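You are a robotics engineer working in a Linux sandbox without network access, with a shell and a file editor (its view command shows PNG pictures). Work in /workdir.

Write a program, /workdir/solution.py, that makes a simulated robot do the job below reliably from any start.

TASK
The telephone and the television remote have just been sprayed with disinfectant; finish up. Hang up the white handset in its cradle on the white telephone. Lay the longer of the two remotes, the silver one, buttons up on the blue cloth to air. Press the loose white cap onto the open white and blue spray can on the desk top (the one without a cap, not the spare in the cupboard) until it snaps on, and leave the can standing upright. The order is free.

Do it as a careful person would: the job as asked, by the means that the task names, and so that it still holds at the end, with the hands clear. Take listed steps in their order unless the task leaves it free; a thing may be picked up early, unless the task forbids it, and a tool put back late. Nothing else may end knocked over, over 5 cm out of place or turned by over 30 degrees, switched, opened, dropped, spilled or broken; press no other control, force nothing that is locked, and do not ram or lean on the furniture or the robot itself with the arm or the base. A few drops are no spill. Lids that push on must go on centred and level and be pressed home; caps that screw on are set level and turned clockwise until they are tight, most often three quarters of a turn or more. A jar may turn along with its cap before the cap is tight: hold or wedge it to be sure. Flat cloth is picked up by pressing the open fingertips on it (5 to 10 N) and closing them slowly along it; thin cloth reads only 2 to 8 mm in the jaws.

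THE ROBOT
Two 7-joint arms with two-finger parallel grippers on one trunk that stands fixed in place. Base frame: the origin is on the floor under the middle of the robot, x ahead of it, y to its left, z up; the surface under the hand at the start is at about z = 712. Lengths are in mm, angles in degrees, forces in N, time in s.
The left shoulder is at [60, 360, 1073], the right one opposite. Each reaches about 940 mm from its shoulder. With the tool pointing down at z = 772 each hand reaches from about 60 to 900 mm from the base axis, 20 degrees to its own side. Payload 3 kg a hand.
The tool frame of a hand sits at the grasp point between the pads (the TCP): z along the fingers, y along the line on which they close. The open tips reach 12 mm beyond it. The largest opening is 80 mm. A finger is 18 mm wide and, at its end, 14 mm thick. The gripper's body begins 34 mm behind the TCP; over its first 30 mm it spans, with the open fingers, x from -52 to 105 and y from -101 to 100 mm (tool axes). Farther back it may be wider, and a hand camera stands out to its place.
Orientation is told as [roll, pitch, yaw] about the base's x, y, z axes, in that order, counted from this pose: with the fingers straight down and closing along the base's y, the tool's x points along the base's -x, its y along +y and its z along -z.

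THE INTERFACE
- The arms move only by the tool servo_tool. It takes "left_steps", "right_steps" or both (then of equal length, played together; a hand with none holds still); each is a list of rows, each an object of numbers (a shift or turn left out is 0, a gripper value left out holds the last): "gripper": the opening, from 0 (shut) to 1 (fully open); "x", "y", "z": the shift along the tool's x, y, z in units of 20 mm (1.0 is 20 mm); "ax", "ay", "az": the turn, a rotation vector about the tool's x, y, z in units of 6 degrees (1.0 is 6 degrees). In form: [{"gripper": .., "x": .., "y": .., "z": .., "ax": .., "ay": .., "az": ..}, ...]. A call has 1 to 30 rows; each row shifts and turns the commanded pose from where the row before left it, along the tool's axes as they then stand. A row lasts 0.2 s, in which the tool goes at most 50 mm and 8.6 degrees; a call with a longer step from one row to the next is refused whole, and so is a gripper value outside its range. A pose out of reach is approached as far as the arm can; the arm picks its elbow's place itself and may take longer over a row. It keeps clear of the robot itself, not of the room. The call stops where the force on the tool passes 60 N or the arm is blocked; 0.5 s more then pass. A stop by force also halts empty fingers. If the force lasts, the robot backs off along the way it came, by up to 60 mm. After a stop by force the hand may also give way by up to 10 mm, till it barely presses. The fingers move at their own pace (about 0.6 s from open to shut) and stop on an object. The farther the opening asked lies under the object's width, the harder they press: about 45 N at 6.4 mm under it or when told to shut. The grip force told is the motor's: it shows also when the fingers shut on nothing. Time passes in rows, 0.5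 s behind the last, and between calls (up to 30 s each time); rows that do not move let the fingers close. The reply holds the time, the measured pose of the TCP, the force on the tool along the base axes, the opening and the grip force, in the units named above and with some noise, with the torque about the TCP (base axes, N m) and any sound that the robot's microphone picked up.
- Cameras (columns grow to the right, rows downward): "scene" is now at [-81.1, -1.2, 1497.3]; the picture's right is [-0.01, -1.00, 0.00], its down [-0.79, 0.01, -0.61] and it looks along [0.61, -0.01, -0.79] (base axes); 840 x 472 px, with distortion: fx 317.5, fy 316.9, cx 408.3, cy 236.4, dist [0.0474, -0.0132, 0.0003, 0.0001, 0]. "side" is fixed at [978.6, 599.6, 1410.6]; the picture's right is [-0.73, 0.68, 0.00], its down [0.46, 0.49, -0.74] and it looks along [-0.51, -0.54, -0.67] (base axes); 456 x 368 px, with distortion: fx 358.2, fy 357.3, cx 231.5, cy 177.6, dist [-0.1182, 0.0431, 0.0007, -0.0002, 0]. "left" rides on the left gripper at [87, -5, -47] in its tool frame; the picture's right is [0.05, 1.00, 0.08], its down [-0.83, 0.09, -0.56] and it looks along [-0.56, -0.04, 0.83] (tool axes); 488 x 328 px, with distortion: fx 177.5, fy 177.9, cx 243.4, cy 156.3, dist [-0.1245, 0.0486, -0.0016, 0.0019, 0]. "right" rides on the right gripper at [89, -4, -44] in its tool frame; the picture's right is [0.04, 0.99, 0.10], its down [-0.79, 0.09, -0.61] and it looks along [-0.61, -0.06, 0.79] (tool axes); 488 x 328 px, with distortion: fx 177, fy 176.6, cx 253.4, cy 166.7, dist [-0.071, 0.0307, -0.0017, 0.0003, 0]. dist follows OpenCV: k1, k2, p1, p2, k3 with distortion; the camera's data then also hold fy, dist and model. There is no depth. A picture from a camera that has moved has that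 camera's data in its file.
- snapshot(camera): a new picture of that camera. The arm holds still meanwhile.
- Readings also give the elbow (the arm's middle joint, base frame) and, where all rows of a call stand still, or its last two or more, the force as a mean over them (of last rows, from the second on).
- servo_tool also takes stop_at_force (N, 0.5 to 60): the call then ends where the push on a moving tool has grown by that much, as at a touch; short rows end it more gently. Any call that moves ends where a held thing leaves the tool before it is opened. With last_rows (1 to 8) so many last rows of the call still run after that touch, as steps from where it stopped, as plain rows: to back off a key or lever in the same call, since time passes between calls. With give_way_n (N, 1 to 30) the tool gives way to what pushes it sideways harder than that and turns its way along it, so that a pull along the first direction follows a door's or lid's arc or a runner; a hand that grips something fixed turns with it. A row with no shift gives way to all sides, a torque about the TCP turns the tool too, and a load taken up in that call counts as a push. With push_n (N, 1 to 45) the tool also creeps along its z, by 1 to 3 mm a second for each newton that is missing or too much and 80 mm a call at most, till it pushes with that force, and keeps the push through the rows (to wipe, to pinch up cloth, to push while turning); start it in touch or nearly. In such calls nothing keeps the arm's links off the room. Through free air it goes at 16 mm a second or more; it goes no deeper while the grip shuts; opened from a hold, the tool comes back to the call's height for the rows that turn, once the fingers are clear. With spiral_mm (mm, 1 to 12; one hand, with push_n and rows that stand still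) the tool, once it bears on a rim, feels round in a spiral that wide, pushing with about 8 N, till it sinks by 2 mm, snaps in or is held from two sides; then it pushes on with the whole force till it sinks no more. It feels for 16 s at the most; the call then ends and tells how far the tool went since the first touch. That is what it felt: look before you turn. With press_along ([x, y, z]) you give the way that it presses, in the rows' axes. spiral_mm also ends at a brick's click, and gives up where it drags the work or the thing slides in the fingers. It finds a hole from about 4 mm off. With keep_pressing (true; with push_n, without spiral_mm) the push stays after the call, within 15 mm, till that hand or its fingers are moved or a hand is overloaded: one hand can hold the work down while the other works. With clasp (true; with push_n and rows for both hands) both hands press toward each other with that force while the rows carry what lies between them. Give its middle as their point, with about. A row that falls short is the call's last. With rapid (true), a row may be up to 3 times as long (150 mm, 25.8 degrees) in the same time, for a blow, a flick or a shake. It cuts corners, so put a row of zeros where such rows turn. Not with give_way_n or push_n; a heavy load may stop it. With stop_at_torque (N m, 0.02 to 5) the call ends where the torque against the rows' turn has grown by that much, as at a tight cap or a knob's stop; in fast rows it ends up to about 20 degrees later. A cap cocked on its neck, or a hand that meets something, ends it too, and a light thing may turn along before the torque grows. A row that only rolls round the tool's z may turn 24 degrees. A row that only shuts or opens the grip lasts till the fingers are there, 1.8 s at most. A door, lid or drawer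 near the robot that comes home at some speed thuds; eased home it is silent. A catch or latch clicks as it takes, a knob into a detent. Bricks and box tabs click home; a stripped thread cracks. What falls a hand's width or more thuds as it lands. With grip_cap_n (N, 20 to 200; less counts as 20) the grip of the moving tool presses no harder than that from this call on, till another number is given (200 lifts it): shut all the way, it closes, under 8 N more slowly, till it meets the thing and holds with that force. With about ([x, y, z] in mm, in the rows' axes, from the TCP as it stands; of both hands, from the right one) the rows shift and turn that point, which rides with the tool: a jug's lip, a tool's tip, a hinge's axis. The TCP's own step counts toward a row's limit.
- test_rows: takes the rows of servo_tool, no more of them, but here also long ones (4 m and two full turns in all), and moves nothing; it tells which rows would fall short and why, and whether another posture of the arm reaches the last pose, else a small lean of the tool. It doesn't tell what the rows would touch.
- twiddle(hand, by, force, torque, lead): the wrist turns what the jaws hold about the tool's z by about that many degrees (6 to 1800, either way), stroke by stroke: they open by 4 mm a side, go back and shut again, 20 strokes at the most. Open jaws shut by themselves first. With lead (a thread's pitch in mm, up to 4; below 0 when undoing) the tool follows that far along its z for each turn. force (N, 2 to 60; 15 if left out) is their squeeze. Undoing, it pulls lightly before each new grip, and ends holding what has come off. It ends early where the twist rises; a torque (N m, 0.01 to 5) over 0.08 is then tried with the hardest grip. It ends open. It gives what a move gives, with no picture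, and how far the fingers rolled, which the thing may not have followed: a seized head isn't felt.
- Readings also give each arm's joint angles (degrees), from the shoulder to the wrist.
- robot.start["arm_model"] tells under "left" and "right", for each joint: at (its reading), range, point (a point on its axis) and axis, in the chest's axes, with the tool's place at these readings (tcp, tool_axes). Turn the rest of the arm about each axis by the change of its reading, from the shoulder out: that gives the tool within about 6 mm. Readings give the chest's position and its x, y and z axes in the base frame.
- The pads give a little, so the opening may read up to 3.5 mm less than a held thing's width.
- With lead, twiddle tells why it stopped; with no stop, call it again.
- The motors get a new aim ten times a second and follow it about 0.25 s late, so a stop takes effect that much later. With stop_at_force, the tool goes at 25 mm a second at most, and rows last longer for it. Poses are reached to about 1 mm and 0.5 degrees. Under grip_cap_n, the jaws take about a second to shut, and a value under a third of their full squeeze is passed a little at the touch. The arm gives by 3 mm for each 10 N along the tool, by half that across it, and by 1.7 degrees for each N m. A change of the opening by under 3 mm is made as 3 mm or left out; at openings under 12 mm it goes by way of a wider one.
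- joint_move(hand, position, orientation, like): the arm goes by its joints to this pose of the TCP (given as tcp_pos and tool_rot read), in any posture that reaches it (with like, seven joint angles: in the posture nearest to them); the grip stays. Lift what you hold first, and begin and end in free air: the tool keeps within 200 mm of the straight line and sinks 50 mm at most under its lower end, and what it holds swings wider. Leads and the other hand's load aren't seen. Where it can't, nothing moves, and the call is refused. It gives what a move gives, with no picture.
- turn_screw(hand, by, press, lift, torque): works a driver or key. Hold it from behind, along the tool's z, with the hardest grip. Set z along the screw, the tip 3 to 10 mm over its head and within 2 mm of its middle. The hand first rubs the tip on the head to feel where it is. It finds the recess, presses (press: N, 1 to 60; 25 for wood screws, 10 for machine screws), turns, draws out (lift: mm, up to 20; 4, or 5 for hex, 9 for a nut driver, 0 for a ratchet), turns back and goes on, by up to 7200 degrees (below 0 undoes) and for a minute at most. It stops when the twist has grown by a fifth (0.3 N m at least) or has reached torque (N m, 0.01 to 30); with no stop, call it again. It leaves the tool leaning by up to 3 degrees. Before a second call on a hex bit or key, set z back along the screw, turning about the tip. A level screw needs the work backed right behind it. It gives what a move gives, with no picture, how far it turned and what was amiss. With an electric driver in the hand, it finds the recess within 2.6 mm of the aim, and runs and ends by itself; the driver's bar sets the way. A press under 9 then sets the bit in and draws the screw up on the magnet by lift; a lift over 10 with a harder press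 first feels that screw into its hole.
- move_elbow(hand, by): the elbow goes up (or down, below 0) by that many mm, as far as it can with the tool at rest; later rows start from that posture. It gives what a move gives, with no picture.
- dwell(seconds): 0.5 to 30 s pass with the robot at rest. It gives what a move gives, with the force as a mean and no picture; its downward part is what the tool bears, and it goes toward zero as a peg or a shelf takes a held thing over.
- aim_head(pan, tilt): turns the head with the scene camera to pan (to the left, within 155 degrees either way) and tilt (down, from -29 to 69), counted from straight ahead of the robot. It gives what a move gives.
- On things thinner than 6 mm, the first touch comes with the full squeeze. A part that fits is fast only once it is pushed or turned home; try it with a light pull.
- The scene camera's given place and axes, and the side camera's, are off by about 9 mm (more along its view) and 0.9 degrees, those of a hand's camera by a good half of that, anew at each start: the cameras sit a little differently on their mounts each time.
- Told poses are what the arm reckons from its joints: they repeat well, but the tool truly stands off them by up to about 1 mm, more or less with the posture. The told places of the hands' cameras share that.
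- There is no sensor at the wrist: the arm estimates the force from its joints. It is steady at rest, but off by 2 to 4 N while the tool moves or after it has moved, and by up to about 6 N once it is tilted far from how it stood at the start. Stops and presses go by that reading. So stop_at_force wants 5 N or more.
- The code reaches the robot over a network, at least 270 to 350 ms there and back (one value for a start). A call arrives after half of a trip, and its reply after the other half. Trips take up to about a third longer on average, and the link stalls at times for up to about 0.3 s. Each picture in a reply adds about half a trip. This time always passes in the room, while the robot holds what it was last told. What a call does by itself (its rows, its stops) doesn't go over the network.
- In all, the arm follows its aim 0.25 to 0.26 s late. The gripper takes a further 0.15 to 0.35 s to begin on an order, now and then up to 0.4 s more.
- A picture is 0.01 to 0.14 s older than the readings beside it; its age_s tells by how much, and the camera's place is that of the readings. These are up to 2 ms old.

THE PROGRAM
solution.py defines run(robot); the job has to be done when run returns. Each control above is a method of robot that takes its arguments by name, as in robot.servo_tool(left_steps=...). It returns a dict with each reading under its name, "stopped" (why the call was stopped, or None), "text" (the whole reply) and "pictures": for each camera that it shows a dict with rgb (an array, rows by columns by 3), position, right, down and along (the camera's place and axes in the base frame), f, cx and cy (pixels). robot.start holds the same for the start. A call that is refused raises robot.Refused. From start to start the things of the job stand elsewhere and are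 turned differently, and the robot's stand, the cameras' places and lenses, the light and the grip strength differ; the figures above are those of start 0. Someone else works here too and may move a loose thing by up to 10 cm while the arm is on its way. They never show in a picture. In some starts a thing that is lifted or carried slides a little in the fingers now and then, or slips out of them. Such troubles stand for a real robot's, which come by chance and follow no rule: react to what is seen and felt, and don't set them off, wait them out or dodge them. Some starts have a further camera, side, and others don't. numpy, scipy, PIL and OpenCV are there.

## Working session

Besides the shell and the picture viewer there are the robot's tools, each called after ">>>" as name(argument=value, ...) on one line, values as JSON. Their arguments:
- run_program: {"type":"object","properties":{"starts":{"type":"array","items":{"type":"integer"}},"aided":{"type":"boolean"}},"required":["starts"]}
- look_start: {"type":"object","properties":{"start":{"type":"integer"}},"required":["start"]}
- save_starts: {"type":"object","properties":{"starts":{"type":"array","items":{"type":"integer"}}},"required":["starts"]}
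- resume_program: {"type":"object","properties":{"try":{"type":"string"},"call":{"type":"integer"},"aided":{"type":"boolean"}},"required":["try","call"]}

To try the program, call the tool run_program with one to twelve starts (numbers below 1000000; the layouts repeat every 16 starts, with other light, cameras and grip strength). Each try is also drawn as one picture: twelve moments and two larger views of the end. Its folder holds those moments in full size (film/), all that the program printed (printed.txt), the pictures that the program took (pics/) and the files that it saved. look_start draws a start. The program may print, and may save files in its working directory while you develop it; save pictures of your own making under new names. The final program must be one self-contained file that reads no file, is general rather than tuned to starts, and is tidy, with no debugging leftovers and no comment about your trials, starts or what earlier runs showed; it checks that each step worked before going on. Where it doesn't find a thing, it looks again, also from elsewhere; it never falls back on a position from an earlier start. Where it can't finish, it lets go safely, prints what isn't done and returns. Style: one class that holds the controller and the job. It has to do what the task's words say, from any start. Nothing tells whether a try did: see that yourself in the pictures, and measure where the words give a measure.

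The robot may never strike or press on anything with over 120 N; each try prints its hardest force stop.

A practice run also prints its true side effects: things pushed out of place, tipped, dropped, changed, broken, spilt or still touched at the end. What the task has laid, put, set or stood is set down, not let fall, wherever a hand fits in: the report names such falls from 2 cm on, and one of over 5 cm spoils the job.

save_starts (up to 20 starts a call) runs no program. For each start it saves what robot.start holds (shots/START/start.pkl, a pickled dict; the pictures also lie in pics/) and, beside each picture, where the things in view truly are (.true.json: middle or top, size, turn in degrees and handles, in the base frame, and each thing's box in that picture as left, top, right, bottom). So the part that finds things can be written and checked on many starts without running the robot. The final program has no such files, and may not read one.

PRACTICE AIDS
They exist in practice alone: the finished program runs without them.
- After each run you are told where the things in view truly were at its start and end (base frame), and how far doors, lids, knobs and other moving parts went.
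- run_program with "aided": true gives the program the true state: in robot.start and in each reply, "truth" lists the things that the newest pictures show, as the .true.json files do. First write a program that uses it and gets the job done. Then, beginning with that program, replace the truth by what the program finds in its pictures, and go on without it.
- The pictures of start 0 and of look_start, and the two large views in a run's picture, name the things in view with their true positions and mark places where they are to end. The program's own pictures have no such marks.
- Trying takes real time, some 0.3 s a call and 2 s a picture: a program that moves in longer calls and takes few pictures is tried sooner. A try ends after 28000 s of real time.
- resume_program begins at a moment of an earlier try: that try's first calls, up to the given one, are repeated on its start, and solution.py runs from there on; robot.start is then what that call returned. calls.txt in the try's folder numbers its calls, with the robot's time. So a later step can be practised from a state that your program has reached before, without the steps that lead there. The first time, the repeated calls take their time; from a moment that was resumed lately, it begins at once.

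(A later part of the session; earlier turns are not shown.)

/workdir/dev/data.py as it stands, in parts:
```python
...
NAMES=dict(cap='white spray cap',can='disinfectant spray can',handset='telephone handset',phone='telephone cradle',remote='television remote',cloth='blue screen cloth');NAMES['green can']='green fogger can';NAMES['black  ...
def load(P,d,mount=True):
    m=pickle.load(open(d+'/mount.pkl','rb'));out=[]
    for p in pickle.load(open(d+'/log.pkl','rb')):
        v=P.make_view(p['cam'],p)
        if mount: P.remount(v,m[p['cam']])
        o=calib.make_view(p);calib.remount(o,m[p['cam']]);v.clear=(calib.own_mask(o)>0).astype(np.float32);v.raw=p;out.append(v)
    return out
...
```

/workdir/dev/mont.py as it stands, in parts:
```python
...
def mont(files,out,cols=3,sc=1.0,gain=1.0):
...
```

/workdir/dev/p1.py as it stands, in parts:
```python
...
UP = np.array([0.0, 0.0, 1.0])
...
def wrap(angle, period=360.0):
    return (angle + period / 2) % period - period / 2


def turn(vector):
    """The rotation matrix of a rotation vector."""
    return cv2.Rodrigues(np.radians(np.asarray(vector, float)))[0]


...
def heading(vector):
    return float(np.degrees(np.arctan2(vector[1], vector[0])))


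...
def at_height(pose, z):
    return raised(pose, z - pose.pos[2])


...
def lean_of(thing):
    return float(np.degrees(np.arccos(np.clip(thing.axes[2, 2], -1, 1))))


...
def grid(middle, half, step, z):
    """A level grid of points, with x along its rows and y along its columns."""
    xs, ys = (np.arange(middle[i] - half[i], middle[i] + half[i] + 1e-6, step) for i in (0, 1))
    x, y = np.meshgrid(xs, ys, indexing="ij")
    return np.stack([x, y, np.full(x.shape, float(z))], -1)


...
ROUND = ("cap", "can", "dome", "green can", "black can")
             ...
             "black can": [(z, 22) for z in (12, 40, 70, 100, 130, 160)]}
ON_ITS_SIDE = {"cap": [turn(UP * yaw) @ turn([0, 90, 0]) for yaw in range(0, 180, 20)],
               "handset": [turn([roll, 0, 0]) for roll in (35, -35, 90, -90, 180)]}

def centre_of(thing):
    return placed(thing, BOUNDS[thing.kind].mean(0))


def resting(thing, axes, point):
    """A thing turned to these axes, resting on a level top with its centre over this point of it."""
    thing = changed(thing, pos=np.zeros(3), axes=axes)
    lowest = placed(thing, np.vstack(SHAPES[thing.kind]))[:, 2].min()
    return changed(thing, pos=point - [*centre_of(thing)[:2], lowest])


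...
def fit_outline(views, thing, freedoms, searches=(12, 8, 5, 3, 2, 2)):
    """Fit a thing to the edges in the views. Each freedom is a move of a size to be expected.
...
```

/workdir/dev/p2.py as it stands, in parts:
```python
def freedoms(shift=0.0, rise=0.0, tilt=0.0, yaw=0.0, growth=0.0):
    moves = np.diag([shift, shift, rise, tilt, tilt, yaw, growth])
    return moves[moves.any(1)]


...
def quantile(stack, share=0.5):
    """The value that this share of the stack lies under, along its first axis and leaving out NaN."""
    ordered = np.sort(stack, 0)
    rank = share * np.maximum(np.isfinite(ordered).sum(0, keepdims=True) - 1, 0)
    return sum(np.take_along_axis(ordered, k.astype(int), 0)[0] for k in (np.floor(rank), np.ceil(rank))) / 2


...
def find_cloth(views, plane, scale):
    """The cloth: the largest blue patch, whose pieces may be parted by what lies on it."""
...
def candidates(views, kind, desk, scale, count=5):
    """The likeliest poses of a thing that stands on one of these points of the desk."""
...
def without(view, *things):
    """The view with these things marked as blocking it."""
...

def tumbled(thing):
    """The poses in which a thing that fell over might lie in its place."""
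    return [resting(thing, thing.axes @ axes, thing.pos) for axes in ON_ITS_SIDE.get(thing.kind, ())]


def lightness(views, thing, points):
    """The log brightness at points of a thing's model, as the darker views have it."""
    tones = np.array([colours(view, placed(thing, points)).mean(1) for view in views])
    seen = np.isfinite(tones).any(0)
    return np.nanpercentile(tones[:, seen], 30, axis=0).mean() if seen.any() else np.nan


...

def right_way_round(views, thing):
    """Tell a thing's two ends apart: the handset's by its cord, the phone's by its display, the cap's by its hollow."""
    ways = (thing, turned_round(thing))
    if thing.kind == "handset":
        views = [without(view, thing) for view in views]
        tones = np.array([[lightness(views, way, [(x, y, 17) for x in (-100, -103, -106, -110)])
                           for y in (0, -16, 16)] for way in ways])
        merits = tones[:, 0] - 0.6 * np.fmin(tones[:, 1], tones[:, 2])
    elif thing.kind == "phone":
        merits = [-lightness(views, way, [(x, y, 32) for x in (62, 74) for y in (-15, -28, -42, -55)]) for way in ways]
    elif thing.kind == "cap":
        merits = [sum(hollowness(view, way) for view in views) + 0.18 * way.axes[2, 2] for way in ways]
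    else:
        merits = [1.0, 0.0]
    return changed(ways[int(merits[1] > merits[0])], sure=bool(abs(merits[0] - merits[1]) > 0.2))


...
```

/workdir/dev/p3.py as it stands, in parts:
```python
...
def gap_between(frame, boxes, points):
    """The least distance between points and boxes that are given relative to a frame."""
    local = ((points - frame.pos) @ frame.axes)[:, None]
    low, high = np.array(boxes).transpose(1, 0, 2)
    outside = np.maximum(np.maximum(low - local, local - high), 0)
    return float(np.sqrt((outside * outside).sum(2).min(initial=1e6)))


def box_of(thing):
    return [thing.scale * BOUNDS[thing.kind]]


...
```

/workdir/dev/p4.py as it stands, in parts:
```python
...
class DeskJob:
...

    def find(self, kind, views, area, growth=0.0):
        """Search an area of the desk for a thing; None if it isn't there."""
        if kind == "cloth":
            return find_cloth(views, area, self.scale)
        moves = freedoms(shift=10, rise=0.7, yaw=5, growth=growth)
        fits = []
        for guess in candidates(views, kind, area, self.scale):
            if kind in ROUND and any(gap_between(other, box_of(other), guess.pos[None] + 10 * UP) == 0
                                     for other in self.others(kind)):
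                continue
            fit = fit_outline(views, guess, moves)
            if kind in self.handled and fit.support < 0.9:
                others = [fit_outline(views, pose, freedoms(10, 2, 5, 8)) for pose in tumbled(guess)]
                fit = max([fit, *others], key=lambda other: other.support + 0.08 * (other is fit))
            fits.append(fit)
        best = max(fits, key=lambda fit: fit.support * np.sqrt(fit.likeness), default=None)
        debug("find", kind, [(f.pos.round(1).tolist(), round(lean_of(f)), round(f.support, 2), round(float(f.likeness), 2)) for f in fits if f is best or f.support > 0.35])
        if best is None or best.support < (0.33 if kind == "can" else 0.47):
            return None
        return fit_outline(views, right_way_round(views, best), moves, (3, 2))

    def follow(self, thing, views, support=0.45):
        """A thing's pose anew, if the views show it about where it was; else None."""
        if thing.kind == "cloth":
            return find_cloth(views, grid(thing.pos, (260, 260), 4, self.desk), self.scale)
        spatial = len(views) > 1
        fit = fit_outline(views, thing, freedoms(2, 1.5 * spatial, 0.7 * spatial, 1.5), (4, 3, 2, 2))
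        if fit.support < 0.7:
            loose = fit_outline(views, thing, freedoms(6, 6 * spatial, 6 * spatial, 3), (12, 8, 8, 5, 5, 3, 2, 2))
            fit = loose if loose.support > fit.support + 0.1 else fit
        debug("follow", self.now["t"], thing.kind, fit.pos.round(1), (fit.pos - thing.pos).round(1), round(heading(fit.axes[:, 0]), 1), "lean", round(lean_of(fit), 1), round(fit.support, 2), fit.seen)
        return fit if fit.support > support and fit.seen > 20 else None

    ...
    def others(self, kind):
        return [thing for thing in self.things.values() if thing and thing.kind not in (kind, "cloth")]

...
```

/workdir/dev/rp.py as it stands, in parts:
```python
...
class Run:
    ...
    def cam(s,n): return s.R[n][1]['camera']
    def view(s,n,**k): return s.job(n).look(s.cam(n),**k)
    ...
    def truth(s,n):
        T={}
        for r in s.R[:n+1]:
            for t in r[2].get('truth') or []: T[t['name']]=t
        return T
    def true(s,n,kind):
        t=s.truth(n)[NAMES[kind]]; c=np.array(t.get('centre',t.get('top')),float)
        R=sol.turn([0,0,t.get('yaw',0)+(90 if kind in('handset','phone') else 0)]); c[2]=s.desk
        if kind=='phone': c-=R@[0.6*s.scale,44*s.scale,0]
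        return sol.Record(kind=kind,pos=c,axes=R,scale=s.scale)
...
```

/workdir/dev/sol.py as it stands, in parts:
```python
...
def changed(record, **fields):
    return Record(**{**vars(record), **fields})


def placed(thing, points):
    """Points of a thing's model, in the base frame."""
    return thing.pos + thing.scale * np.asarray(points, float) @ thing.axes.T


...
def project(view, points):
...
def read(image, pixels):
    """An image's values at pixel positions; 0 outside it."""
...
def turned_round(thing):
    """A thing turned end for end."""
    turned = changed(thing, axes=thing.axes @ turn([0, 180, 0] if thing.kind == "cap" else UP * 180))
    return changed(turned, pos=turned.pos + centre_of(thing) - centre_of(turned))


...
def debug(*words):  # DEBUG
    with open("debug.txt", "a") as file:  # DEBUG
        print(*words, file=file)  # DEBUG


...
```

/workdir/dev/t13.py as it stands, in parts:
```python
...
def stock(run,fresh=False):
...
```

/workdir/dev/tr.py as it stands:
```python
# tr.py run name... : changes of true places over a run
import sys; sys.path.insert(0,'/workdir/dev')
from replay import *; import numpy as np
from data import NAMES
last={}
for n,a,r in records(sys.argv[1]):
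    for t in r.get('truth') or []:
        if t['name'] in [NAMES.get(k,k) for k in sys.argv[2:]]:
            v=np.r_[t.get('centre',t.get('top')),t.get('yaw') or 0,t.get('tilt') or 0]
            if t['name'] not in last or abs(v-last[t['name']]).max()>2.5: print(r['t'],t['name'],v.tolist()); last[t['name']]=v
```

```bash
cd /workdir/dev && for s in 144 145 147 149 150 155; do echo "== $s"; grep "^DROP" ../runs/021_start$s/debug.txt | tr '\n' ' '; echo; for k in handset remote cap; do python tr.py 021_start$s $k | tail -1; done; done; cat > t21.py <<'E'
# crops around the true place of a thing, in the first hand views after a time
from rp import *
from sol import *
def crops(run,kind,t0,count=3,size=260):
    r=Run(run); out=[]
    for n in [n for n in r.F.snaps if r.R[n][2]['t']>t0 and r.cam(n)!='scene'][:count]:
        v=r.view(n); c=np.array(r.truth(n)[NAMES[kind]]['centre'],float); mid=project(v,c[None])[0]; zoom=size/(300*v.focal[0]/np.linalg.norm(c-v.pos))
        g=np.stack(np.meshgrid(*[(np.arange(size)-size/2)/zoom]*2),-1)+mid; i=read(v.rgb,g)[...,::-1]; out.append(np.clip(i*235/np.percentile(i,99.5),0,255).astype(np.uint8))
    return out
def drop(run,kind): return [float(l.split()[1]) for l in open(f'/workdir/runs/{run}/debug.txt') if l.startswith('DROP') and kind in l][0]
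if __name__=='__main__':
    ims=[]
    for s,k in ((149,'handset'),(150,'handset'),(144,'handset'),(144,'remote'),(147,'remote'),(149,'remote'),(155,'remote')):
        run=f'021_start{s}'; ims+=crops(run,k,drop(run,k),2)
    mont(ims,'v.png',5)
E
python t21.py
```

```text
== 144
DROP 137.3 handset [587. 128. 863.] 150 DROP 540.5 remote [364. -10. 895.] 182 
141.0 telephone handset [540.0, 102.0, 740.0, 13.0, 87.0]
544.4 television remote [371.0, 35.0, 723.0, -144.0, 0.0]
590.6 white spray cap [314.0, 78.0, 734.0, 161.0, 0.0]
== 145
DROP 141.8 handset [636. 150. 840.] 150 DROP 566.1 remote [ 364. -412. 1069.] 379 
145.5 telephone handset [765.0, 109.0, 708.0, 6.0, 179.0]
547.8 television remote [394.0, -116.0, 698.0, -8.0, 0.0]
53.8 white spray cap [335.0, 91.0, 709.0, 134.0, 0.0]
== 147
DROP 630.4 remote [377. -38. 912.] 198 
0.0 telephone handset [757.0, -174.0, 738.0, -105.0, 89.0]
631.8 television remote [383.0, 2.0, 735.0, 155.0, 137.0]
705.1 white spray cap [344.0, 77.0, 735.0, -175.0, 0.0]
== 149
DROP 141.2 handset [590. 246. 850.] 149 DROP 691.2 remote [349.  12. 882.] 182 
142.7 telephone handset [564.0, 203.0, 753.0, -78.0, 3.0]
692.7 television remote [338.0, -1.0, 722.0, -122.0, 11.0]
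54.2 white spray cap [322.0, -8.0, 721.0, -142.0, 0.0]
== 150
DROP 144.8 handset [820. 113. 992.] 211 DROP 264.1 handset [848. 165. 931.] 150 DROP 717.7 remote [ 563. -264. 1017.] 236 
265.3 telephone handset [865.0, 188.0, 842.0, -91.0, 2.0]
714.2 television remote [564.0, -278.0, 793.0, -157.0, 0.0]
33.5 white spray cap [527.0, -34.0, 805.0, -159.0, 0.0]
== 155
DROP 146.8 handset [746. -11. 870.] 150 DROP 597.0 remote [428. -48. 903.] 184 
148.2 telephone handset [850.0, -65.0, 740.0, -27.0, 180.0]
600.6 television remote [477.0, -51.0, 744.0, 56.0, 122.0]
54.2 white spray cap [392.0, -68.0, 741.0, 174.0, 0.0]
```

View /workdir/dev/v.png

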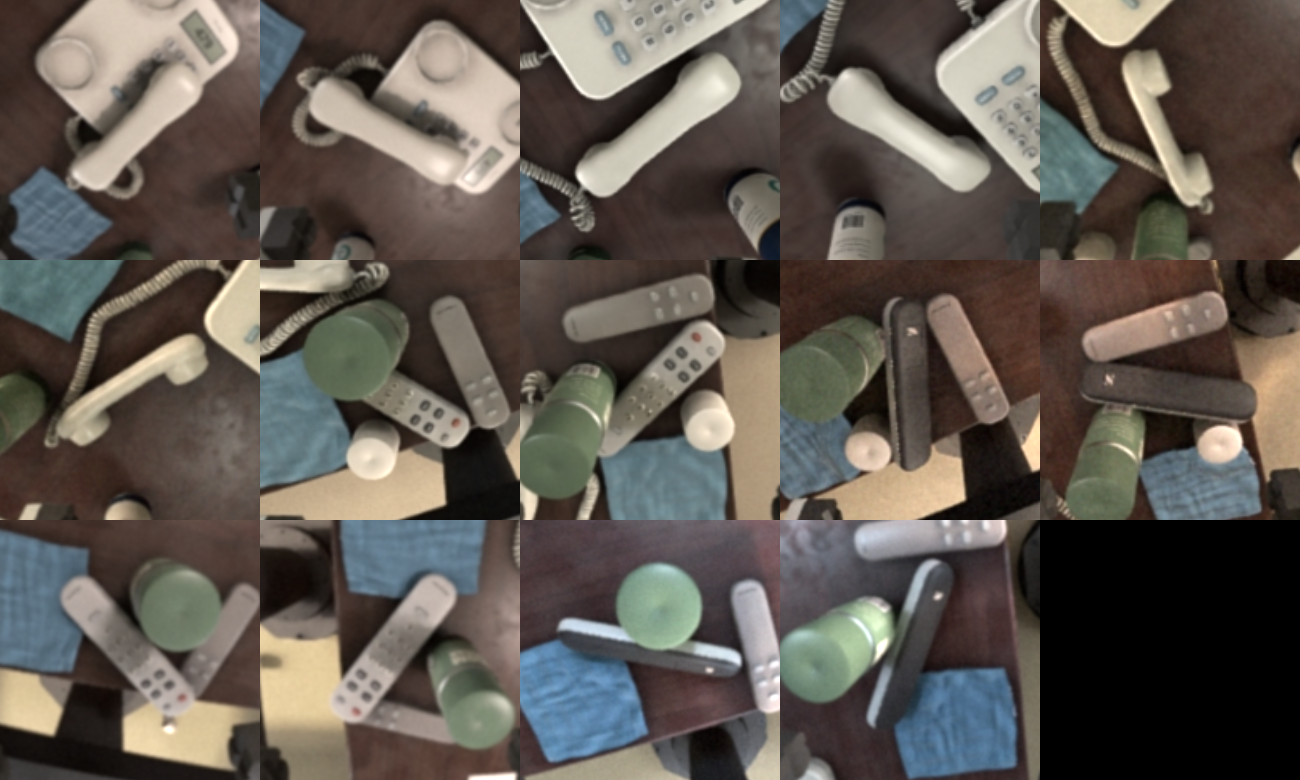

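```bash
cd /workdir/dev && cp p1.py p1.bak && cp p2.py p2.bak && cp p3.py p3.bak && cp p4.py p4.bak && cat > ed.py <<'E'
def ed(f,*pairs):
    s=open(f).read()
    for a,b in zip(pairs[::2],pairs[1::2]):
        assert s.count(a)==1,(f,s.count(a),a[:70])
        s=s.replace(a,b)
    open(f,'w').write(s)
def swap(f,start,end,new):
    s=open(f).read(); assert s.count(start)==1,(f,s.count(start),start); i=s.index(start); k=s.index(end,i)
    open(f,'w').write(s[:i]+new+s[k:])
E
python - <<'E'
from ed import *
swap('p1.py','ON_ITS_SIDE = {','\n\ndef centre_of','''ATTITUDES = {"cap": [np.eye(3)] + [turn(UP * yaw) @ turn([0, 90, 0]) for yaw in range(0, 180, 20)],
             "handset": [turn([roll, 0, 0]) for roll in (0, 90, -90, 180)],
             "remote": [turn([0, pitch, 0]) for pitch in (0, 8, -8)]}
''')
swap('p2.py','def tumbled(','def lightness(','''def merit_of(fit):
    """How much to believe a fit; most things lie upright."""
    return (fit.support + 0.08 * (lean_of(fit) < 5)) * fit.likeness ** 0.3


def fit_tumbled(views, guesses):
    """The best fits of a thing that may lie any way up, and askew, at one of these places."""
    moves = freedoms(shift=10, rise=6, tilt=10, yaw=8)
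    fits = [fit_outline(views, resting(guess, guess.axes @ axes, guess.pos), moves, (12, 8, 5, 3))
            for guess in guesses for axes in ATTITUDES[guess.kind]]
    return [fit_outline(views, fit, moves, (8, 5, 5, 3, 2, 2)) for fit in sorted(fits, key=merit_of)[-4:]]


''')
swap('p4.py','    def find(self','    def follow(self','''    def find(self, kind, views, area, growth=0.0):
        """Search an area of the desk for a thing; None if it isn't there."""
        if kind == "cloth":
            return find_cloth(views, area, self.scale)
        guesses = self.guesses(kind, views, area)
        fits = [fit_outline(views, guess, freedoms(shift=10, rise=0.7, yaw=5, growth=growth)) for guess in guesses]
        if fits and kind in ATTITUDES and not growth:
            fits += fit_tumbled(views, [guesses[np.argmax([merit_of(fit) for fit in fits])]])
            for height in (0, 16, 34):
                if max(fits, key=merit_of).support < 0.65:
                    fits += fit_tumbled(views, self.guesses(kind, views, area + UP * height))
        best = max(fits, key=merit_of, default=None)
        debug("find", kind, [(f.pos.round(1).tolist(), round(lean_of(f)), round(f.support, 2), round(float(f.likeness), 2)) for f in sorted(fits, key=merit_of)[:-4:-1]])
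        if best is None or best.support < (0.33 if kind == "can" else 0.47):
            return None
        return fit_outline(views, right_way_round(views, best), freedoms(3, 0.7, 0, 2, growth), (3, 2))

    def guesses(self, kind, views, area):
        """Where a thing may be; round parts of the other things don't count."""
        return [guess for guess in candidates(views, kind, area, self.scale) if kind not in ROUND or all(
            gap_between(other, box_of(other), at_height(guess, other.pos[2] + 10).pos[None])
            for other in self.others(kind))]

''')
E
sh mk.sh; cat mk.sh; cat > t22.py <<'E'
# find on the views after a drop, against the truth
from t13 import *
import time
def after(run,t0):
    r=Run(run); j=stock(run); S=[n for n in r.F.snaps if r.R[n][2]['t']>t0][:4]
    return r,j,[r.view(n) for n in S],r.truth(S[-1])
def drops(run): return [(float(l.split()[1]),l.split()[2],np.array(l[l.index('[')+1:l.index(']')].split(),float)) for l in open(f'/workdir/runs/{run}/debug.txt') if l.startswith('DROP')]
if __name__=='__main__':
  ims=[]
  for run in sys.argv[1:]:
    for t0,kind,pos in drops(run):
        if len([n for n in Run(run).F.snaps if Run(run).R[n][2]['t']>t0][:4] if 0 else [1])==0: continue
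        try: r,j,V,T=after(run,t0)
        except IndexError: continue
        t=T[NAMES[kind]]; t1=time.time(); sol.debug=lambda *a:print('   ',*a[2:])
        f=j.find(kind,V,grid(pos,(230,230),4,j.desk)); sol.debug=lambda *a:0
        print(run,t0,kind,'true',t['centre'],t['yaw'],t.get('tilt'),'found',f and (centre_of(f).round(),round(wrap(heading(f.axes[:,0])-90*(kind=='handset'))),round(lean_of(f)),f.sure),round(time.time()-t1),'s')
        if f: pickle.dump(f,open(f'/workdir/runs/{run}/found_{t0:.0f}.pkl','wb'))
E
nproc; for s in 144 145 147 149 150 155; do (rm -f ../runs/021_start$s/stock.pkl; OMP_NUM_THREADS=1 python t22.py 021_start$s > /tmp/o$s.txt 2>&1 &) ; done; sleep 150; cat /tmp/o1{44,45,47,49,50,55}.txt
```

```text
#!/bin/sh
cd /workdir/dev; cat p[1-9].py > sol.py; cp sol.py ../solution.py
2
    [([560.0, 96.3, 740.1], 87, 0.92, 0.67), ([543.6, 103.9, 762.1], 171, 0.45, 0.67), ([538.1, 103.6, 713.6], 0, 0.36, 0.67)]
021_start144 137.3 handset true [540.0, 102.0, 740.0] 13.0 87 found (array([540., 105., 741.]), -24, 87, False) 3 s
    [([369.6, 35.0, 713.6], 0, 0.75, 0.51), ([369.6, 35.0, 714.0], 1, 0.72, 0.51), ([369.6, 35.1, 714.0], 1, 0.72, 0.51)]
021_start144 540.5 remote true [371.0, 35.0, 723.0] -144.0 0 found (array([370.,  35., 726.]), 36, 0, True) 1 s
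    [([764.5, 107.2, 730.4], 179, 0.97, 0.81), ([782.5, 109.7, 706.9], 73, 0.6, 0.81), ([784.1, 106.0, 684.4], 45, 0.49, 0.81)]
021_start145 141.8 handset true [765.0, 109.0, 708.0] 6.0 179 found (array([765., 107., 709.]), -174, 179, True) 3 s
    [([519.4, -288.0, 707.4], 1, 0.45, 0.5), ([519.4, -271.7, 708.5], 3, 0.32, 0.5), ([519.4, -271.7, 708.5], 3, 0.32, 0.5)]
021_start147 630.4 remote true [383.0, 2.0, 735.0] 155.0 137 found None 5 s
    [([567.5, 203.1, 732.2], 3, 0.71, 0.65), ([565.4, 213.1, 778.3], 151, 0.5, 0.65), ([617.0, 299.4, 715.2], 52, 0.44, 0.55)]
021_start149 141.2 handset true [564.0, 203.0, 752.0] -78.0 3 found (array([567., 203., 753.]), -78, 3, True) 10 s
    [([338.2, -3.2, 712.9], 7, 0.75, 0.42), ([337.8, -3.0, 712.8], 6, 0.75, 0.42), ([338.1, -3.1, 712.8], 6, 0.75, 0.42)]
021_start149 691.2 remote true [338.0, -1.0, 722.0] -122.0 11 found (array([338.,  -2., 725.]), 58, 7, True) 1 s
    [([834.0, 89.4, 780.2], 0, 0.99, 0.89), ([834.2, 89.1, 780.0], 1, 0.98, 0.89), ([830.4, 104.5, 842.6], 152, 0.51, 0.89)]
021_start150 144.8 handset true [832.0, 89.0, 804.0] -80.0 0 found (array([834.,  89., 804.]), -81, 0, False) 3 s
    [([868.0, 187.8, 818.3], 1, 0.64, 0.52), ([901.1, 272.5, 797.1], 54, 0.42, 0.5), ([901.1, 272.6, 797.1], 54, 0.42, 0.47)]
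021_start150 264.1 handset true [865.0, 188.0, 842.0] -91.0 2 found (array([867., 188., 842.]), 89, 1, False) 7 s
    [([849.5, -68.2, 761.5], 179, 0.67, 0.57), ([863.4, -78.1, 713.4], 39, 0.49, 0.57), ([865.8, -76.6, 739.6], 80, 0.48, 0.57)]
021_start155 146.8 handset true [850.0, -65.0, 740.0] -27.0 179 found (array([849., -68., 739.]), -27, 179, False) 3 s
    [([399.3, -159.1, 729.5], 44, 0.33, 0.42), ([399.3, -159.1, 729.5], 44, 0.33, 0.42), ([398.7, -158.8, 730.4], 44, 0.34, 0.39)]
021_start155 597.0 remote true [477.0, -51.0, 744.0] 56.0 122 found None 4 s
```

```bash
cd /workdir/dev && cat > t23.py <<'E'
from t22 import *
CASES=[('021_start144',137),('021_start145',142),('021_start149',141),('021_start150',145),('021_start150',264),('021_start155',147)]
if __name__=='__main__':
  ims=[]
  for run,t0 in CASES:
    r,j,V,T=after(run,t0); f=pickle.load(open(f'/workdir/runs/{run}/found_{t0}.pkl','rb'))
    for way in (f,turned_round(f)):
        for v in V[:3]:
            size=180; c=placed(way,[-95,0,20]); mid=project(v,c[None])[0]; zoom=size/(110*v.focal[0]/np.linalg.norm(c-v.pos))
            g=np.stack(np.meshgrid(*[(np.arange(size)-size/2)/zoom]*2),-1)+mid; i=read(v.rgb,g)[...,::-1]; i=np.clip(i*235/np.percentile(i,99.5),0,255).astype(np.uint8).copy()
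            for p in project(v,placed(way,[(x,0,17) for x in (-100,-103,-106,-110)])): cv2.circle(i,tuple(((p-mid)*zoom+size/2).round().astype(int)),1,(0,0,255),-1)
            ims.append(i)
  mont(ims,'v.png',6)
E
python t23.py
```

```text
(no output)
```

View /workdir/dev/v.png

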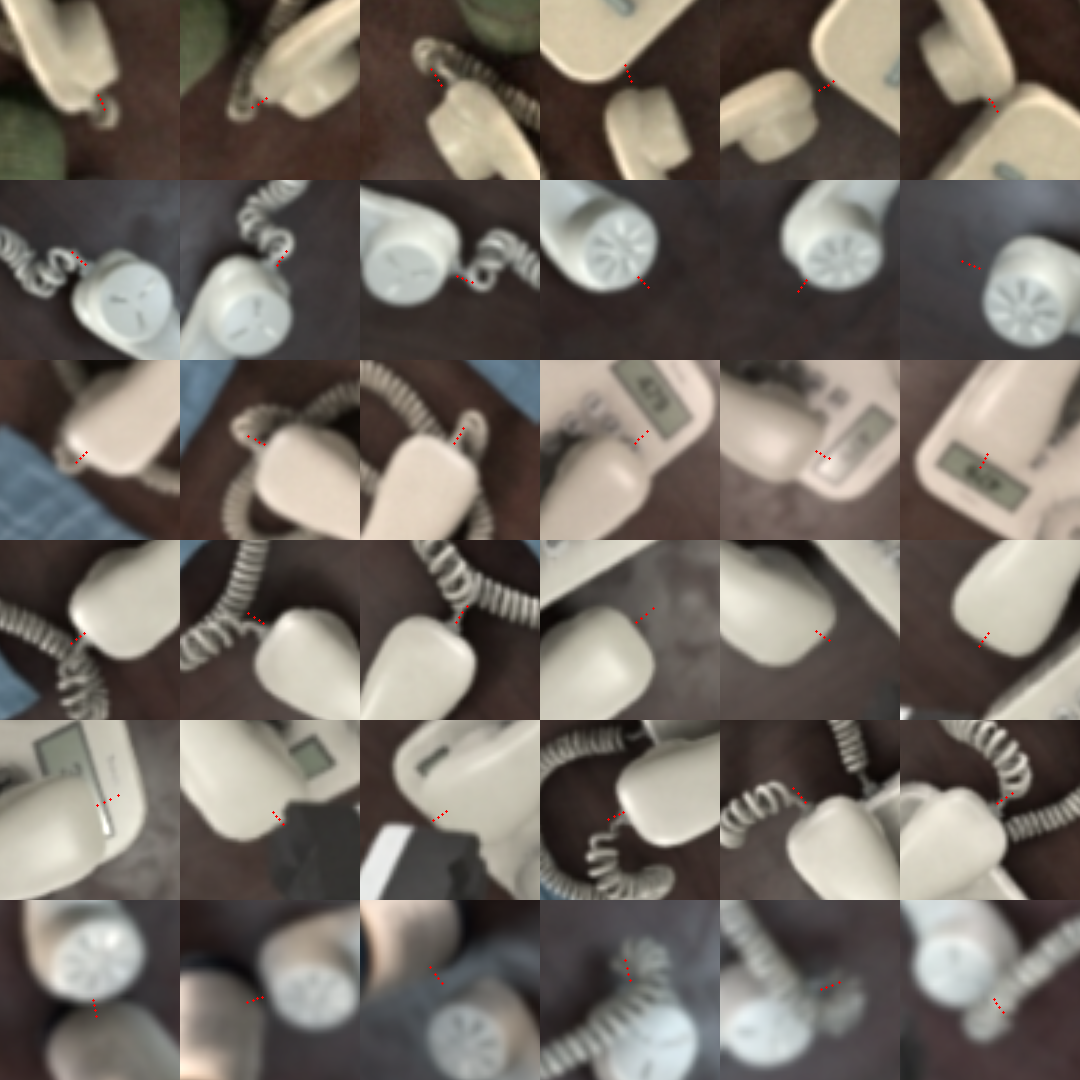

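```bash
cd /workdir/dev && python - <<'E'
from ed import *
ed('p2.py','''def right_way_round(''','''def cord_likeness(views, handset):
    """How much there is of something thin and light just beyond the handset's cord end."""
    points = placed(handset, list(product(range(-118, -99, 3), range(-12, 13, 4), range(6, 29, 4))))
    cues = []
    for view in views:
        size = 2 * round(11 * view.focal[0] / np.linalg.norm(points[0] - view.pos)) + 1
        disc = cv2.getStructuringElement(cv2.MORPH_ELLIPSE, (size, size))
        thin, pixels = cv2.morphologyEx(np.log(view.grey + 12), cv2.MORPH_TOPHAT, disc), project(view, points)
        cues.append(np.where(read(without(view, handset).clear, pixels) > 0.99, read(thin, pixels), np.nan))
    return np.sort(np.nan_to_num(quantile(cues, 0.3)))[-60:].mean()


def right_way_round(''')
swap('p2.py','        views = [without(view, thing) for view in views]\n','    elif thing.kind == "phone"','        merits = [cord_likeness(views, way) for way in ways]\n')
E
sh mk.sh; cat > t24.py <<'E'
from t23 import *
import glob
for run,t0 in CASES:
    r,j,V,T=after(run,t0); f=pickle.load(open(f'/workdir/runs/{run}/found_{t0}.pkl','rb'))
    print(run,t0,[round(float(cord_likeness(V,w)),2) for w in (f,turned_round(f))])
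for d in sorted(glob.glob('/workdir/runs/0[12][14569]_*')):
    run=d.split('/')[-1]
    try:
        r=Run(run); V=[r.view(n) for n in r.survey]; f=fit_outline(V,r.true(r.survey[-1],'handset'),freedoms(5,1,0,3))
        print(run[:3]+run[9:],[round(float(cord_likeness(V,w)),2) for w in (f,turned_round(f))],end='; ')
    except Exception as e: pass
E
python t24.py
```

```text
021_start144 137 [0.31, 0.03]
021_start145 142 [0.78, 0.02]
021_start149 141 [0.61, 0.21]
021_start150 145 [0.68, 0.06]
021_start150 264 [0.2, 0.44]
021_start155 147 [0.04, 0.18]
0142 [0.55, 0.05]; 0143 [0.48, 0.01]; 0144 [0.55, 0.04]; 0145 [0.4, 0.5]; 0146 [0.25, 0.03]; 01512 [0.29, 0.01]; 01514 [0.55, 0.02]; 0157 [0.58, 0.03]; 0158 [0.29, 0.01]; 0159 [0.34, 0.03]; 01611 [0.54, 0.02]; 01613 [0.48, 0.02]; 01614 [0.58, 0.02]; 01615 [0.48, 0.02]; 0163 [0.51, 0.01]; 0168 [0.29, 0.01]; 019100 [0.48, 0.01]; 019107 [0.35, 0.02]; 019110 [0.47, 0.04]; 021144 [0.19, 0.04]; 021145 [0.4, 0.03]; 021147 [0.43, 0.04]; 021149 [0.41, 0.65]; 021150 [0.27, 0.03]; 021155 [0.39, 0.02]; 
```

```bash
cd /workdir/dev && cat > t25.py <<'E'
from t23 import *
import glob
f='cordset.pkl'
if not os.path.exists(f):
    S=[]
    for run,t0 in CASES:
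        r,j,V,T=after(run,t0); h=pickle.load(open(f'/workdir/runs/{run}/found_{t0}.pkl','rb'))
        S.append((f'f{t0}',V,turned_round(h) if t0 in (264,147) else h))
    for d in sorted(glob.glob('/workdir/runs/0[12][14569]_*')):
        run=d.split('/')[-1]
        try:
            r=Run(run); V=[r.view(n) for n in r.survey]; h=r.true(r.survey[-1],'handset')
            if '147' in run: h=max(fit_tumbled(V,[changed(h,likeness=1)]),key=merit_of)
            S.append((run[:3]+run[9:],V,fit_outline(V,h,freedoms(5,1,0,3))))
        except Exception as e: pass
    G=np.stack(np.meshgrid(np.arange(-96,-122,-2),np.arange(-16,17,2),np.arange(4,31,2),indexing='ij'),-1); out=[]
    for name,V,h in S:
        E=[]
        for way in (h,turned_round(h)):
            P=placed(way,G.reshape(-1,3)); cues=[]
            for view in V:
                size = 2 * round(11 * view.focal[0] / np.linalg.norm(P[0] - view.pos)) + 1
                thin, pixels = cv2.morphologyEx(np.log(view.grey + 12), cv2.MORPH_TOPHAT, cv2.getStructuringElement(cv2.MORPH_ELLIPSE, (size, size))), project(view, P)
                cues.append(np.where(read(without(view, way).clear, pixels) > 0.99, read(thin, pixels), np.nan).reshape(G.shape[:3]))
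            E.append(cues)
        out.append((name,np.array(E)))
    pickle.dump(out,open(f,'wb'))
np.set_printoptions(precision=0)
for name,E in pickle.load(open(f,'rb')):
    H=[np.nan_to_num(quantile(e,0.3)) for e in E]
    print(name.ljust(7),*[(100*h[1:10,3:-3].max((1,2))).astype(int) for h in H])
E
python t25.py
```

```text
f137    [28 87 49 48 49 41 32 34 36] [7 8 5 4 2 7 8 4 3]
f142    [86 78 82 78 89 94 98 99 97] [1 2 2 3 3 2 2 2 3]
f141    [98 97 81 85 77 73 76 79 82] [17 20 24 29 31 26 24 20 15]
f145    [131 108 100  98  96  85  74  73  82] [ 6 11 10  7  9  9  8  9 10]
f264    [56 66 63 60 61 65 67 69 75] [33 36 30 25 24 24 24 23 22]
f147    [18 20 22 23 24 24 24 22 21] [ 6 21 15  6  2  0  0  0  0]
0142    [43 70 65 71 73 78 78 77 68] [ 5  6 24 32 25 13  6  7  7]
0143    [50 76 86 56 64 70 78 73 53] [0 1 1 1 1 1 1 1 2]
0144    [66 66 90 85 81 87 88 82 69] [1 4 6 8 7 5 4 3 4]
0145    [58 63 56 53 55 53 50 53 48] [10 25 39 30 49 61 69 67 67]
0146    [47 46 63 50 49 50 55 57 47] [44 32  5  3  3  2  2  3  3]
01512   [15 21 50 53 28 33 37 43 44] [3 3 1 1 2 2 2 2 1]
01514   [103  74  69  66  61  65  72  77  72] [7 4 2 2 3 2 2 3 3]
0157    [157  95  76  74  73  74  71  68  69] [7 4 3 3 3 4 5 4 4]
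0158    [55 43 37 42 44 42 46 46 42] [33 10  1  2  2  2  2  1  1]
0159    [18 19 32 33 39 45 53 57 56] [4 2 3 3 3 4 5 4 4]
01611   [48 59 64 61 63 65 66 62 70] [9 2 1 1 2 2 3 3 3]
01613   [44 63 76 87 81 68 64 67 66] [0 2 3 3 4 4 4 4 4]
01614   [85 62 67 64 62 70 79 81 75] [7 4 3 3 4 4 4 3 3]
01615   [79 75 50 45 52 57 62 61 62] [23  3  1  2  2  2  3  3  3]
0163    [46 71 91 64 74 80 86 87 69] [0 1 1 1 2 2 2 2 2]
0168    [47 37 32 36 33 36 53 51 40] [32 22  1  2  2  3  2  1  1]
019100  [72 60 79 84 82 78 74 65 45] [2 1 2 2 2 3 2 3 3]
019107  [ 0 58 58 58 58 57 55 53 51] [6 3 1 1 4 2 4 3 3]
019110  [87 46 51 57 57 51 65 62 64] [6 6 4 4 5 5 4 5 5]
021144  [52 52 39 38 38 29 30 27 23] [3 5 5 4 5 5 3 4 6]
021145  [38 35 64 56 50 64 66 68 66] [5 0 1 2 3 4 3 4 5]
021147  [ 52  59  65  77  91 103  99  85  70] [4 6 6 6 7 7 7 5 4]
021149  [69 39 48 54 53 43 49 46 46] [41 36 53 63 69 73 75 73 66]
021150  [66 36 65 66 72 79 63 60 53] [38 13  7  5  4  4  3  2  2]
021155  [35 46 54 56 57 58 59 59 59] [3 4 2 2 2 4 2 1 2]
```

```bash
cd /workdir/dev && cat > t26.py <<'E'
from t23 import *
ims=[]
for run in ('021_start149','014_start5'):
    r=Run(run); V=[r.view(n) for n in r.survey]; h=fit_outline(V,r.true(r.survey[-1],'handset'),freedoms(5,1,0,3))
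    ways=(h,turned_round(h)); W=[without(v,h) for v in V]
    tones = np.array([[lightness(W, way, [(x, y, 17) for x in (-100, -103, -106, -110)]) for y in (0, -16, 16)] for way in ways])
    print((tones[:, 0] - 0.6 * np.fmin(tones[:, 1], tones[:, 2])).tolist())
    for way in ways[:2*('149' in run)]:
        for v in sorted(V[1:],key=lambda v:np.linalg.norm(v.pos-h.pos))[:6]:
            size=180; c=placed(way,[-95,0,20]); mid=project(v,c[None])[0]; zoom=size/(130*v.focal[0]/np.linalg.norm(c-v.pos))
            g=np.stack(np.meshgrid(*[(np.arange(size)-size/2)/zoom]*2),-1)+mid; i=read(v.rgb,g)[...,::-1]; ims.append(np.clip(i*235/np.percentile(i,99.5),0,255).astype(np.uint8).copy())
mont(ims,'v.png',6)
E
python t26.py
```

```text
[2.1957879066467285, 1.3712334632873535]
[2.092827081680298, 1.2575387954711914]
```

View /workdir/dev/v.png

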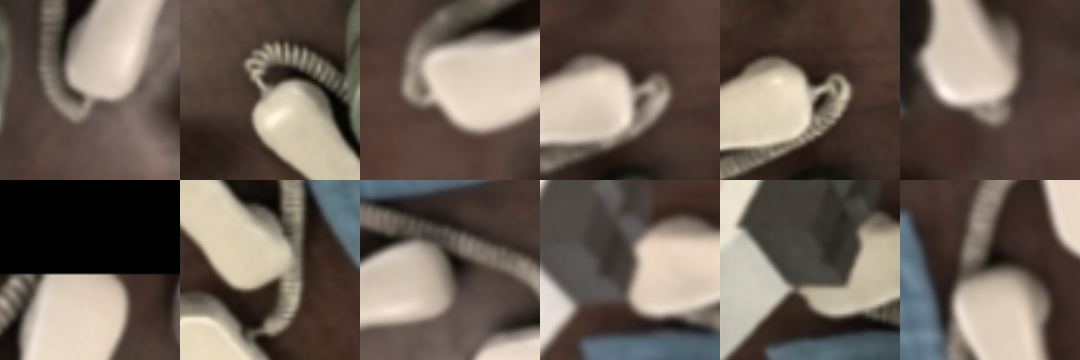

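```bash
cd /workdir/dev && cat > t27.py <<'E'
from t23 import *
np.set_printoptions(precision=0)
D=pickle.load(open('cordset.pkl','rb'))
G=np.stack(np.meshgrid(np.arange(-96,-122,-2),np.arange(-16,17,2),np.arange(4,31,2),indexing='ij'),-1)
M=np.mean([np.nan_to_num(quantile(E[0],0.2)) for n,E in D],0)
for i in (1,2,3,5): print(G[i,0,0,0],(100*M[i,8]).astype(int),(100*M[i,4:13,7]).astype(int))
for q in (0.15,0.3,0.5):
  for z0 in (17,20):
    for r0,k in ((2,0.4),(3,0.5),(4,0.6)):
      for agg in (np.min,np.mean,lambda a:np.sort(a)[:3].mean()):
        cone=np.hypot(G[...,1],G[...,2]-z0)<=r0+k*(-98-G[...,0]); m=[]
        for n,E in D:
            a,b=[agg((np.nan_to_num(quantile(e,q))*cone)[1:8].max((1,2))) for e in E]; m.append(((a-b)/(a+b+0.1),n))
        m.sort()
        if m[0][0]>0.12: print(q,z0,r0,k,agg.__name__,[(round(float(a),2),n) for a,n in m[:4]])
E
python t27.py
```

```text
-98 [ 7  8  8  7  8 11 14 12 14 11 13 11 17 21] [ 5  9 10 11 12 14 17 13  7]
-100 [ 6  8  7  7  7  9 13 18 26 29 35 37 34 27] [ 4  8 10 16 18 16 12  6  3]
-102 [ 7  7  9  8  8  8 10 17 25 40 48 44 31 19] [ 2  5  9 16 17 12  8  3  1]
-106 [10  9 10 11 16 19 22 30 39 42 42 33 21 15] [ 5 11 19 30 30 26 21 15 13]
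0.15 17 2 0.4 mean [(0.15, '021149'), (0.3, '021144'), (0.39, 'f147'), (0.39, '0145')]
0.15 20 2 0.4 mean [(0.32, '021149'), (0.32, 'f147'), (0.51, '021144'), (0.53, '0168')]
0.15 20 3 0.5 mean [(0.16, '021149'), (0.35, 'f147'), (0.37, '0145'), (0.54, 'f141')]
0.15 20 3 0.5 <lambda> [(0.26, '01512'), (0.33, '021144'), (0.48, '0159'), (0.49, 'f141')]
0.15 20 4 0.6 <lambda> [(0.29, '021144'), (0.45, '01512'), (0.47, 'f141'), (0.51, '0159')]
0.3 17 2 0.4 mean [(0.36, '021149'), (0.39, 'f147'), (0.5, '01512'), (0.52, '021144')]
0.3 17 3 0.5 mean [(0.24, '021149'), (0.44, 'f147'), (0.49, '0145'), (0.51, 'f141')]
0.3 17 4 0.6 mean [(0.15, '021149'), (0.38, '0145'), (0.43, 'f147'), (0.48, 'f141')]
0.3 20 2 0.4 mean [(0.32, 'f147'), (0.48, '021149'), (0.57, 'f141'), (0.59, 'f264')]
0.3 20 3 0.5 mean [(0.33, '021149'), (0.35, 'f147'), (0.48, '0145'), (0.54, 'f141')]
0.3 20 3 0.5 <lambda> [(0.23, '01512'), (0.44, '0159'), (0.49, 'f141'), (0.51, 'f147')]
0.3 20 4 0.6 mean [(0.22, '021149'), (0.31, 'f147'), (0.45, '0145'), (0.51, 'f141')]
0.3 20 4 0.6 <lambda> [(0.42, '01512'), (0.47, 'f141'), (0.47, '0159'), (0.53, 'f147')]
0.5 17 2 0.4 mean [(0.4, '021149'), (0.43, 'f147'), (0.48, '01512'), (0.52, 'f141')]
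0.5 17 3 0.5 mean [(0.31, '021149'), (0.42, '0145'), (0.46, 'f147'), (0.49, 'f141')]
0.5 17 4 0.6 mean [(0.21, '021149'), (0.32, '0145'), (0.47, 'f141'), (0.47, 'f147')]
0.5 20 2 0.4 mean [(0.38, 'f147'), (0.49, '021149'), (0.52, 'f141'), (0.58, '01512')]
0.5 20 3 0.5 mean [(0.36, '021149'), (0.41, 'f147'), (0.47, '0145'), (0.5, 'f141')]
0.5 20 3 0.5 <lambda> [(0.19, '01512'), (0.36, '0159'), (0.49, 'f141'), (0.55, '021155')]
0.5 20 4 0.6 mean [(0.27, '021149'), (0.36, 'f147'), (0.37, '0145'), (0.47, 'f141')]
0.5 20 4 0.6 <lambda> [(0.39, '01512'), (0.45, '0159'), (0.45, 'f141'), (0.55, '021155')]
```

```bash
cd /workdir/dev && python - <<'E'
from ed import *
swap('p2.py','def cord_likeness(','def right_way_round(','''def cord_likeness(views, handset):
    """How much it looks as if something thin and light came out of the handset's cord end."""
    fan = np.array(list(product([-1], np.linspace(-0.3, 0.3, 5), np.linspace(-0.4, 0.2, 5))))
    points = placed(handset, [-94, 0, 24] + fan * np.arange(4, 18, 2)[:, None, None])
    cues = []
    for view in views:
        size = 2 * round(11 * view.focal[0] / np.linalg.norm(points[0, 0] - view.pos)) + 1
        disc = cv2.getStructuringElement(cv2.MORPH_ELLIPSE, (size, size))
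        thin, pixels = cv2.morphologyEx(np.log(view.grey + 12), cv2.MORPH_TOPHAT, disc), project(view, points)
        cues.append(np.where(read(without(view, handset).clear, pixels) > 0.99, read(thin, pixels), np.nan))
    return np.log(np.nan_to_num(quantile(cues, 0.4)).max(1).mean() + 0.05)


''')
E
sh mk.sh; python t24.py
```

```text
021_start144 137 [-0.73, -2.4]
021_start145 142 [-0.14, -2.66]
021_start149 141 [-0.35, -1.52]
021_start150 145 [-0.04, -2.58]
021_start150 264 [-1.6, -0.48]
021_start155 147 [-2.41, -1.76]
0142 [-0.36, -2.65]; 0143 [-0.2, -2.81]; 0144 [-0.14, -2.54]; 0145 [-0.4, -2.25]; 0146 [-0.6, -2.8]; 01512 [-0.98, -2.57]; 01514 [-0.39, -2.56]; 0157 [-0.3, -2.36]; 0158 [-0.79, -2.82]; 0159 [-0.83, -2.59]; 01611 [-0.58, -2.8]; 01613 [-0.21, -2.63]; 01614 [-0.24, -2.51]; 01615 [-0.45, -2.75]; 0163 [-0.17, -2.8]; 0168 [-0.79, -2.21]; 019100 [-0.21, -2.76]; 019107 [-0.65, -2.84]; 019110 [-0.51, -2.45]; 021144 [-0.47, -2.61]; 021145 [-0.8, -2.6]; 021147 [-0.34, -2.4]; 021149 [-0.5, -1.35]; 021150 [-0.34, -2.78]; 021155 [-0.68, -2.8]; 
```

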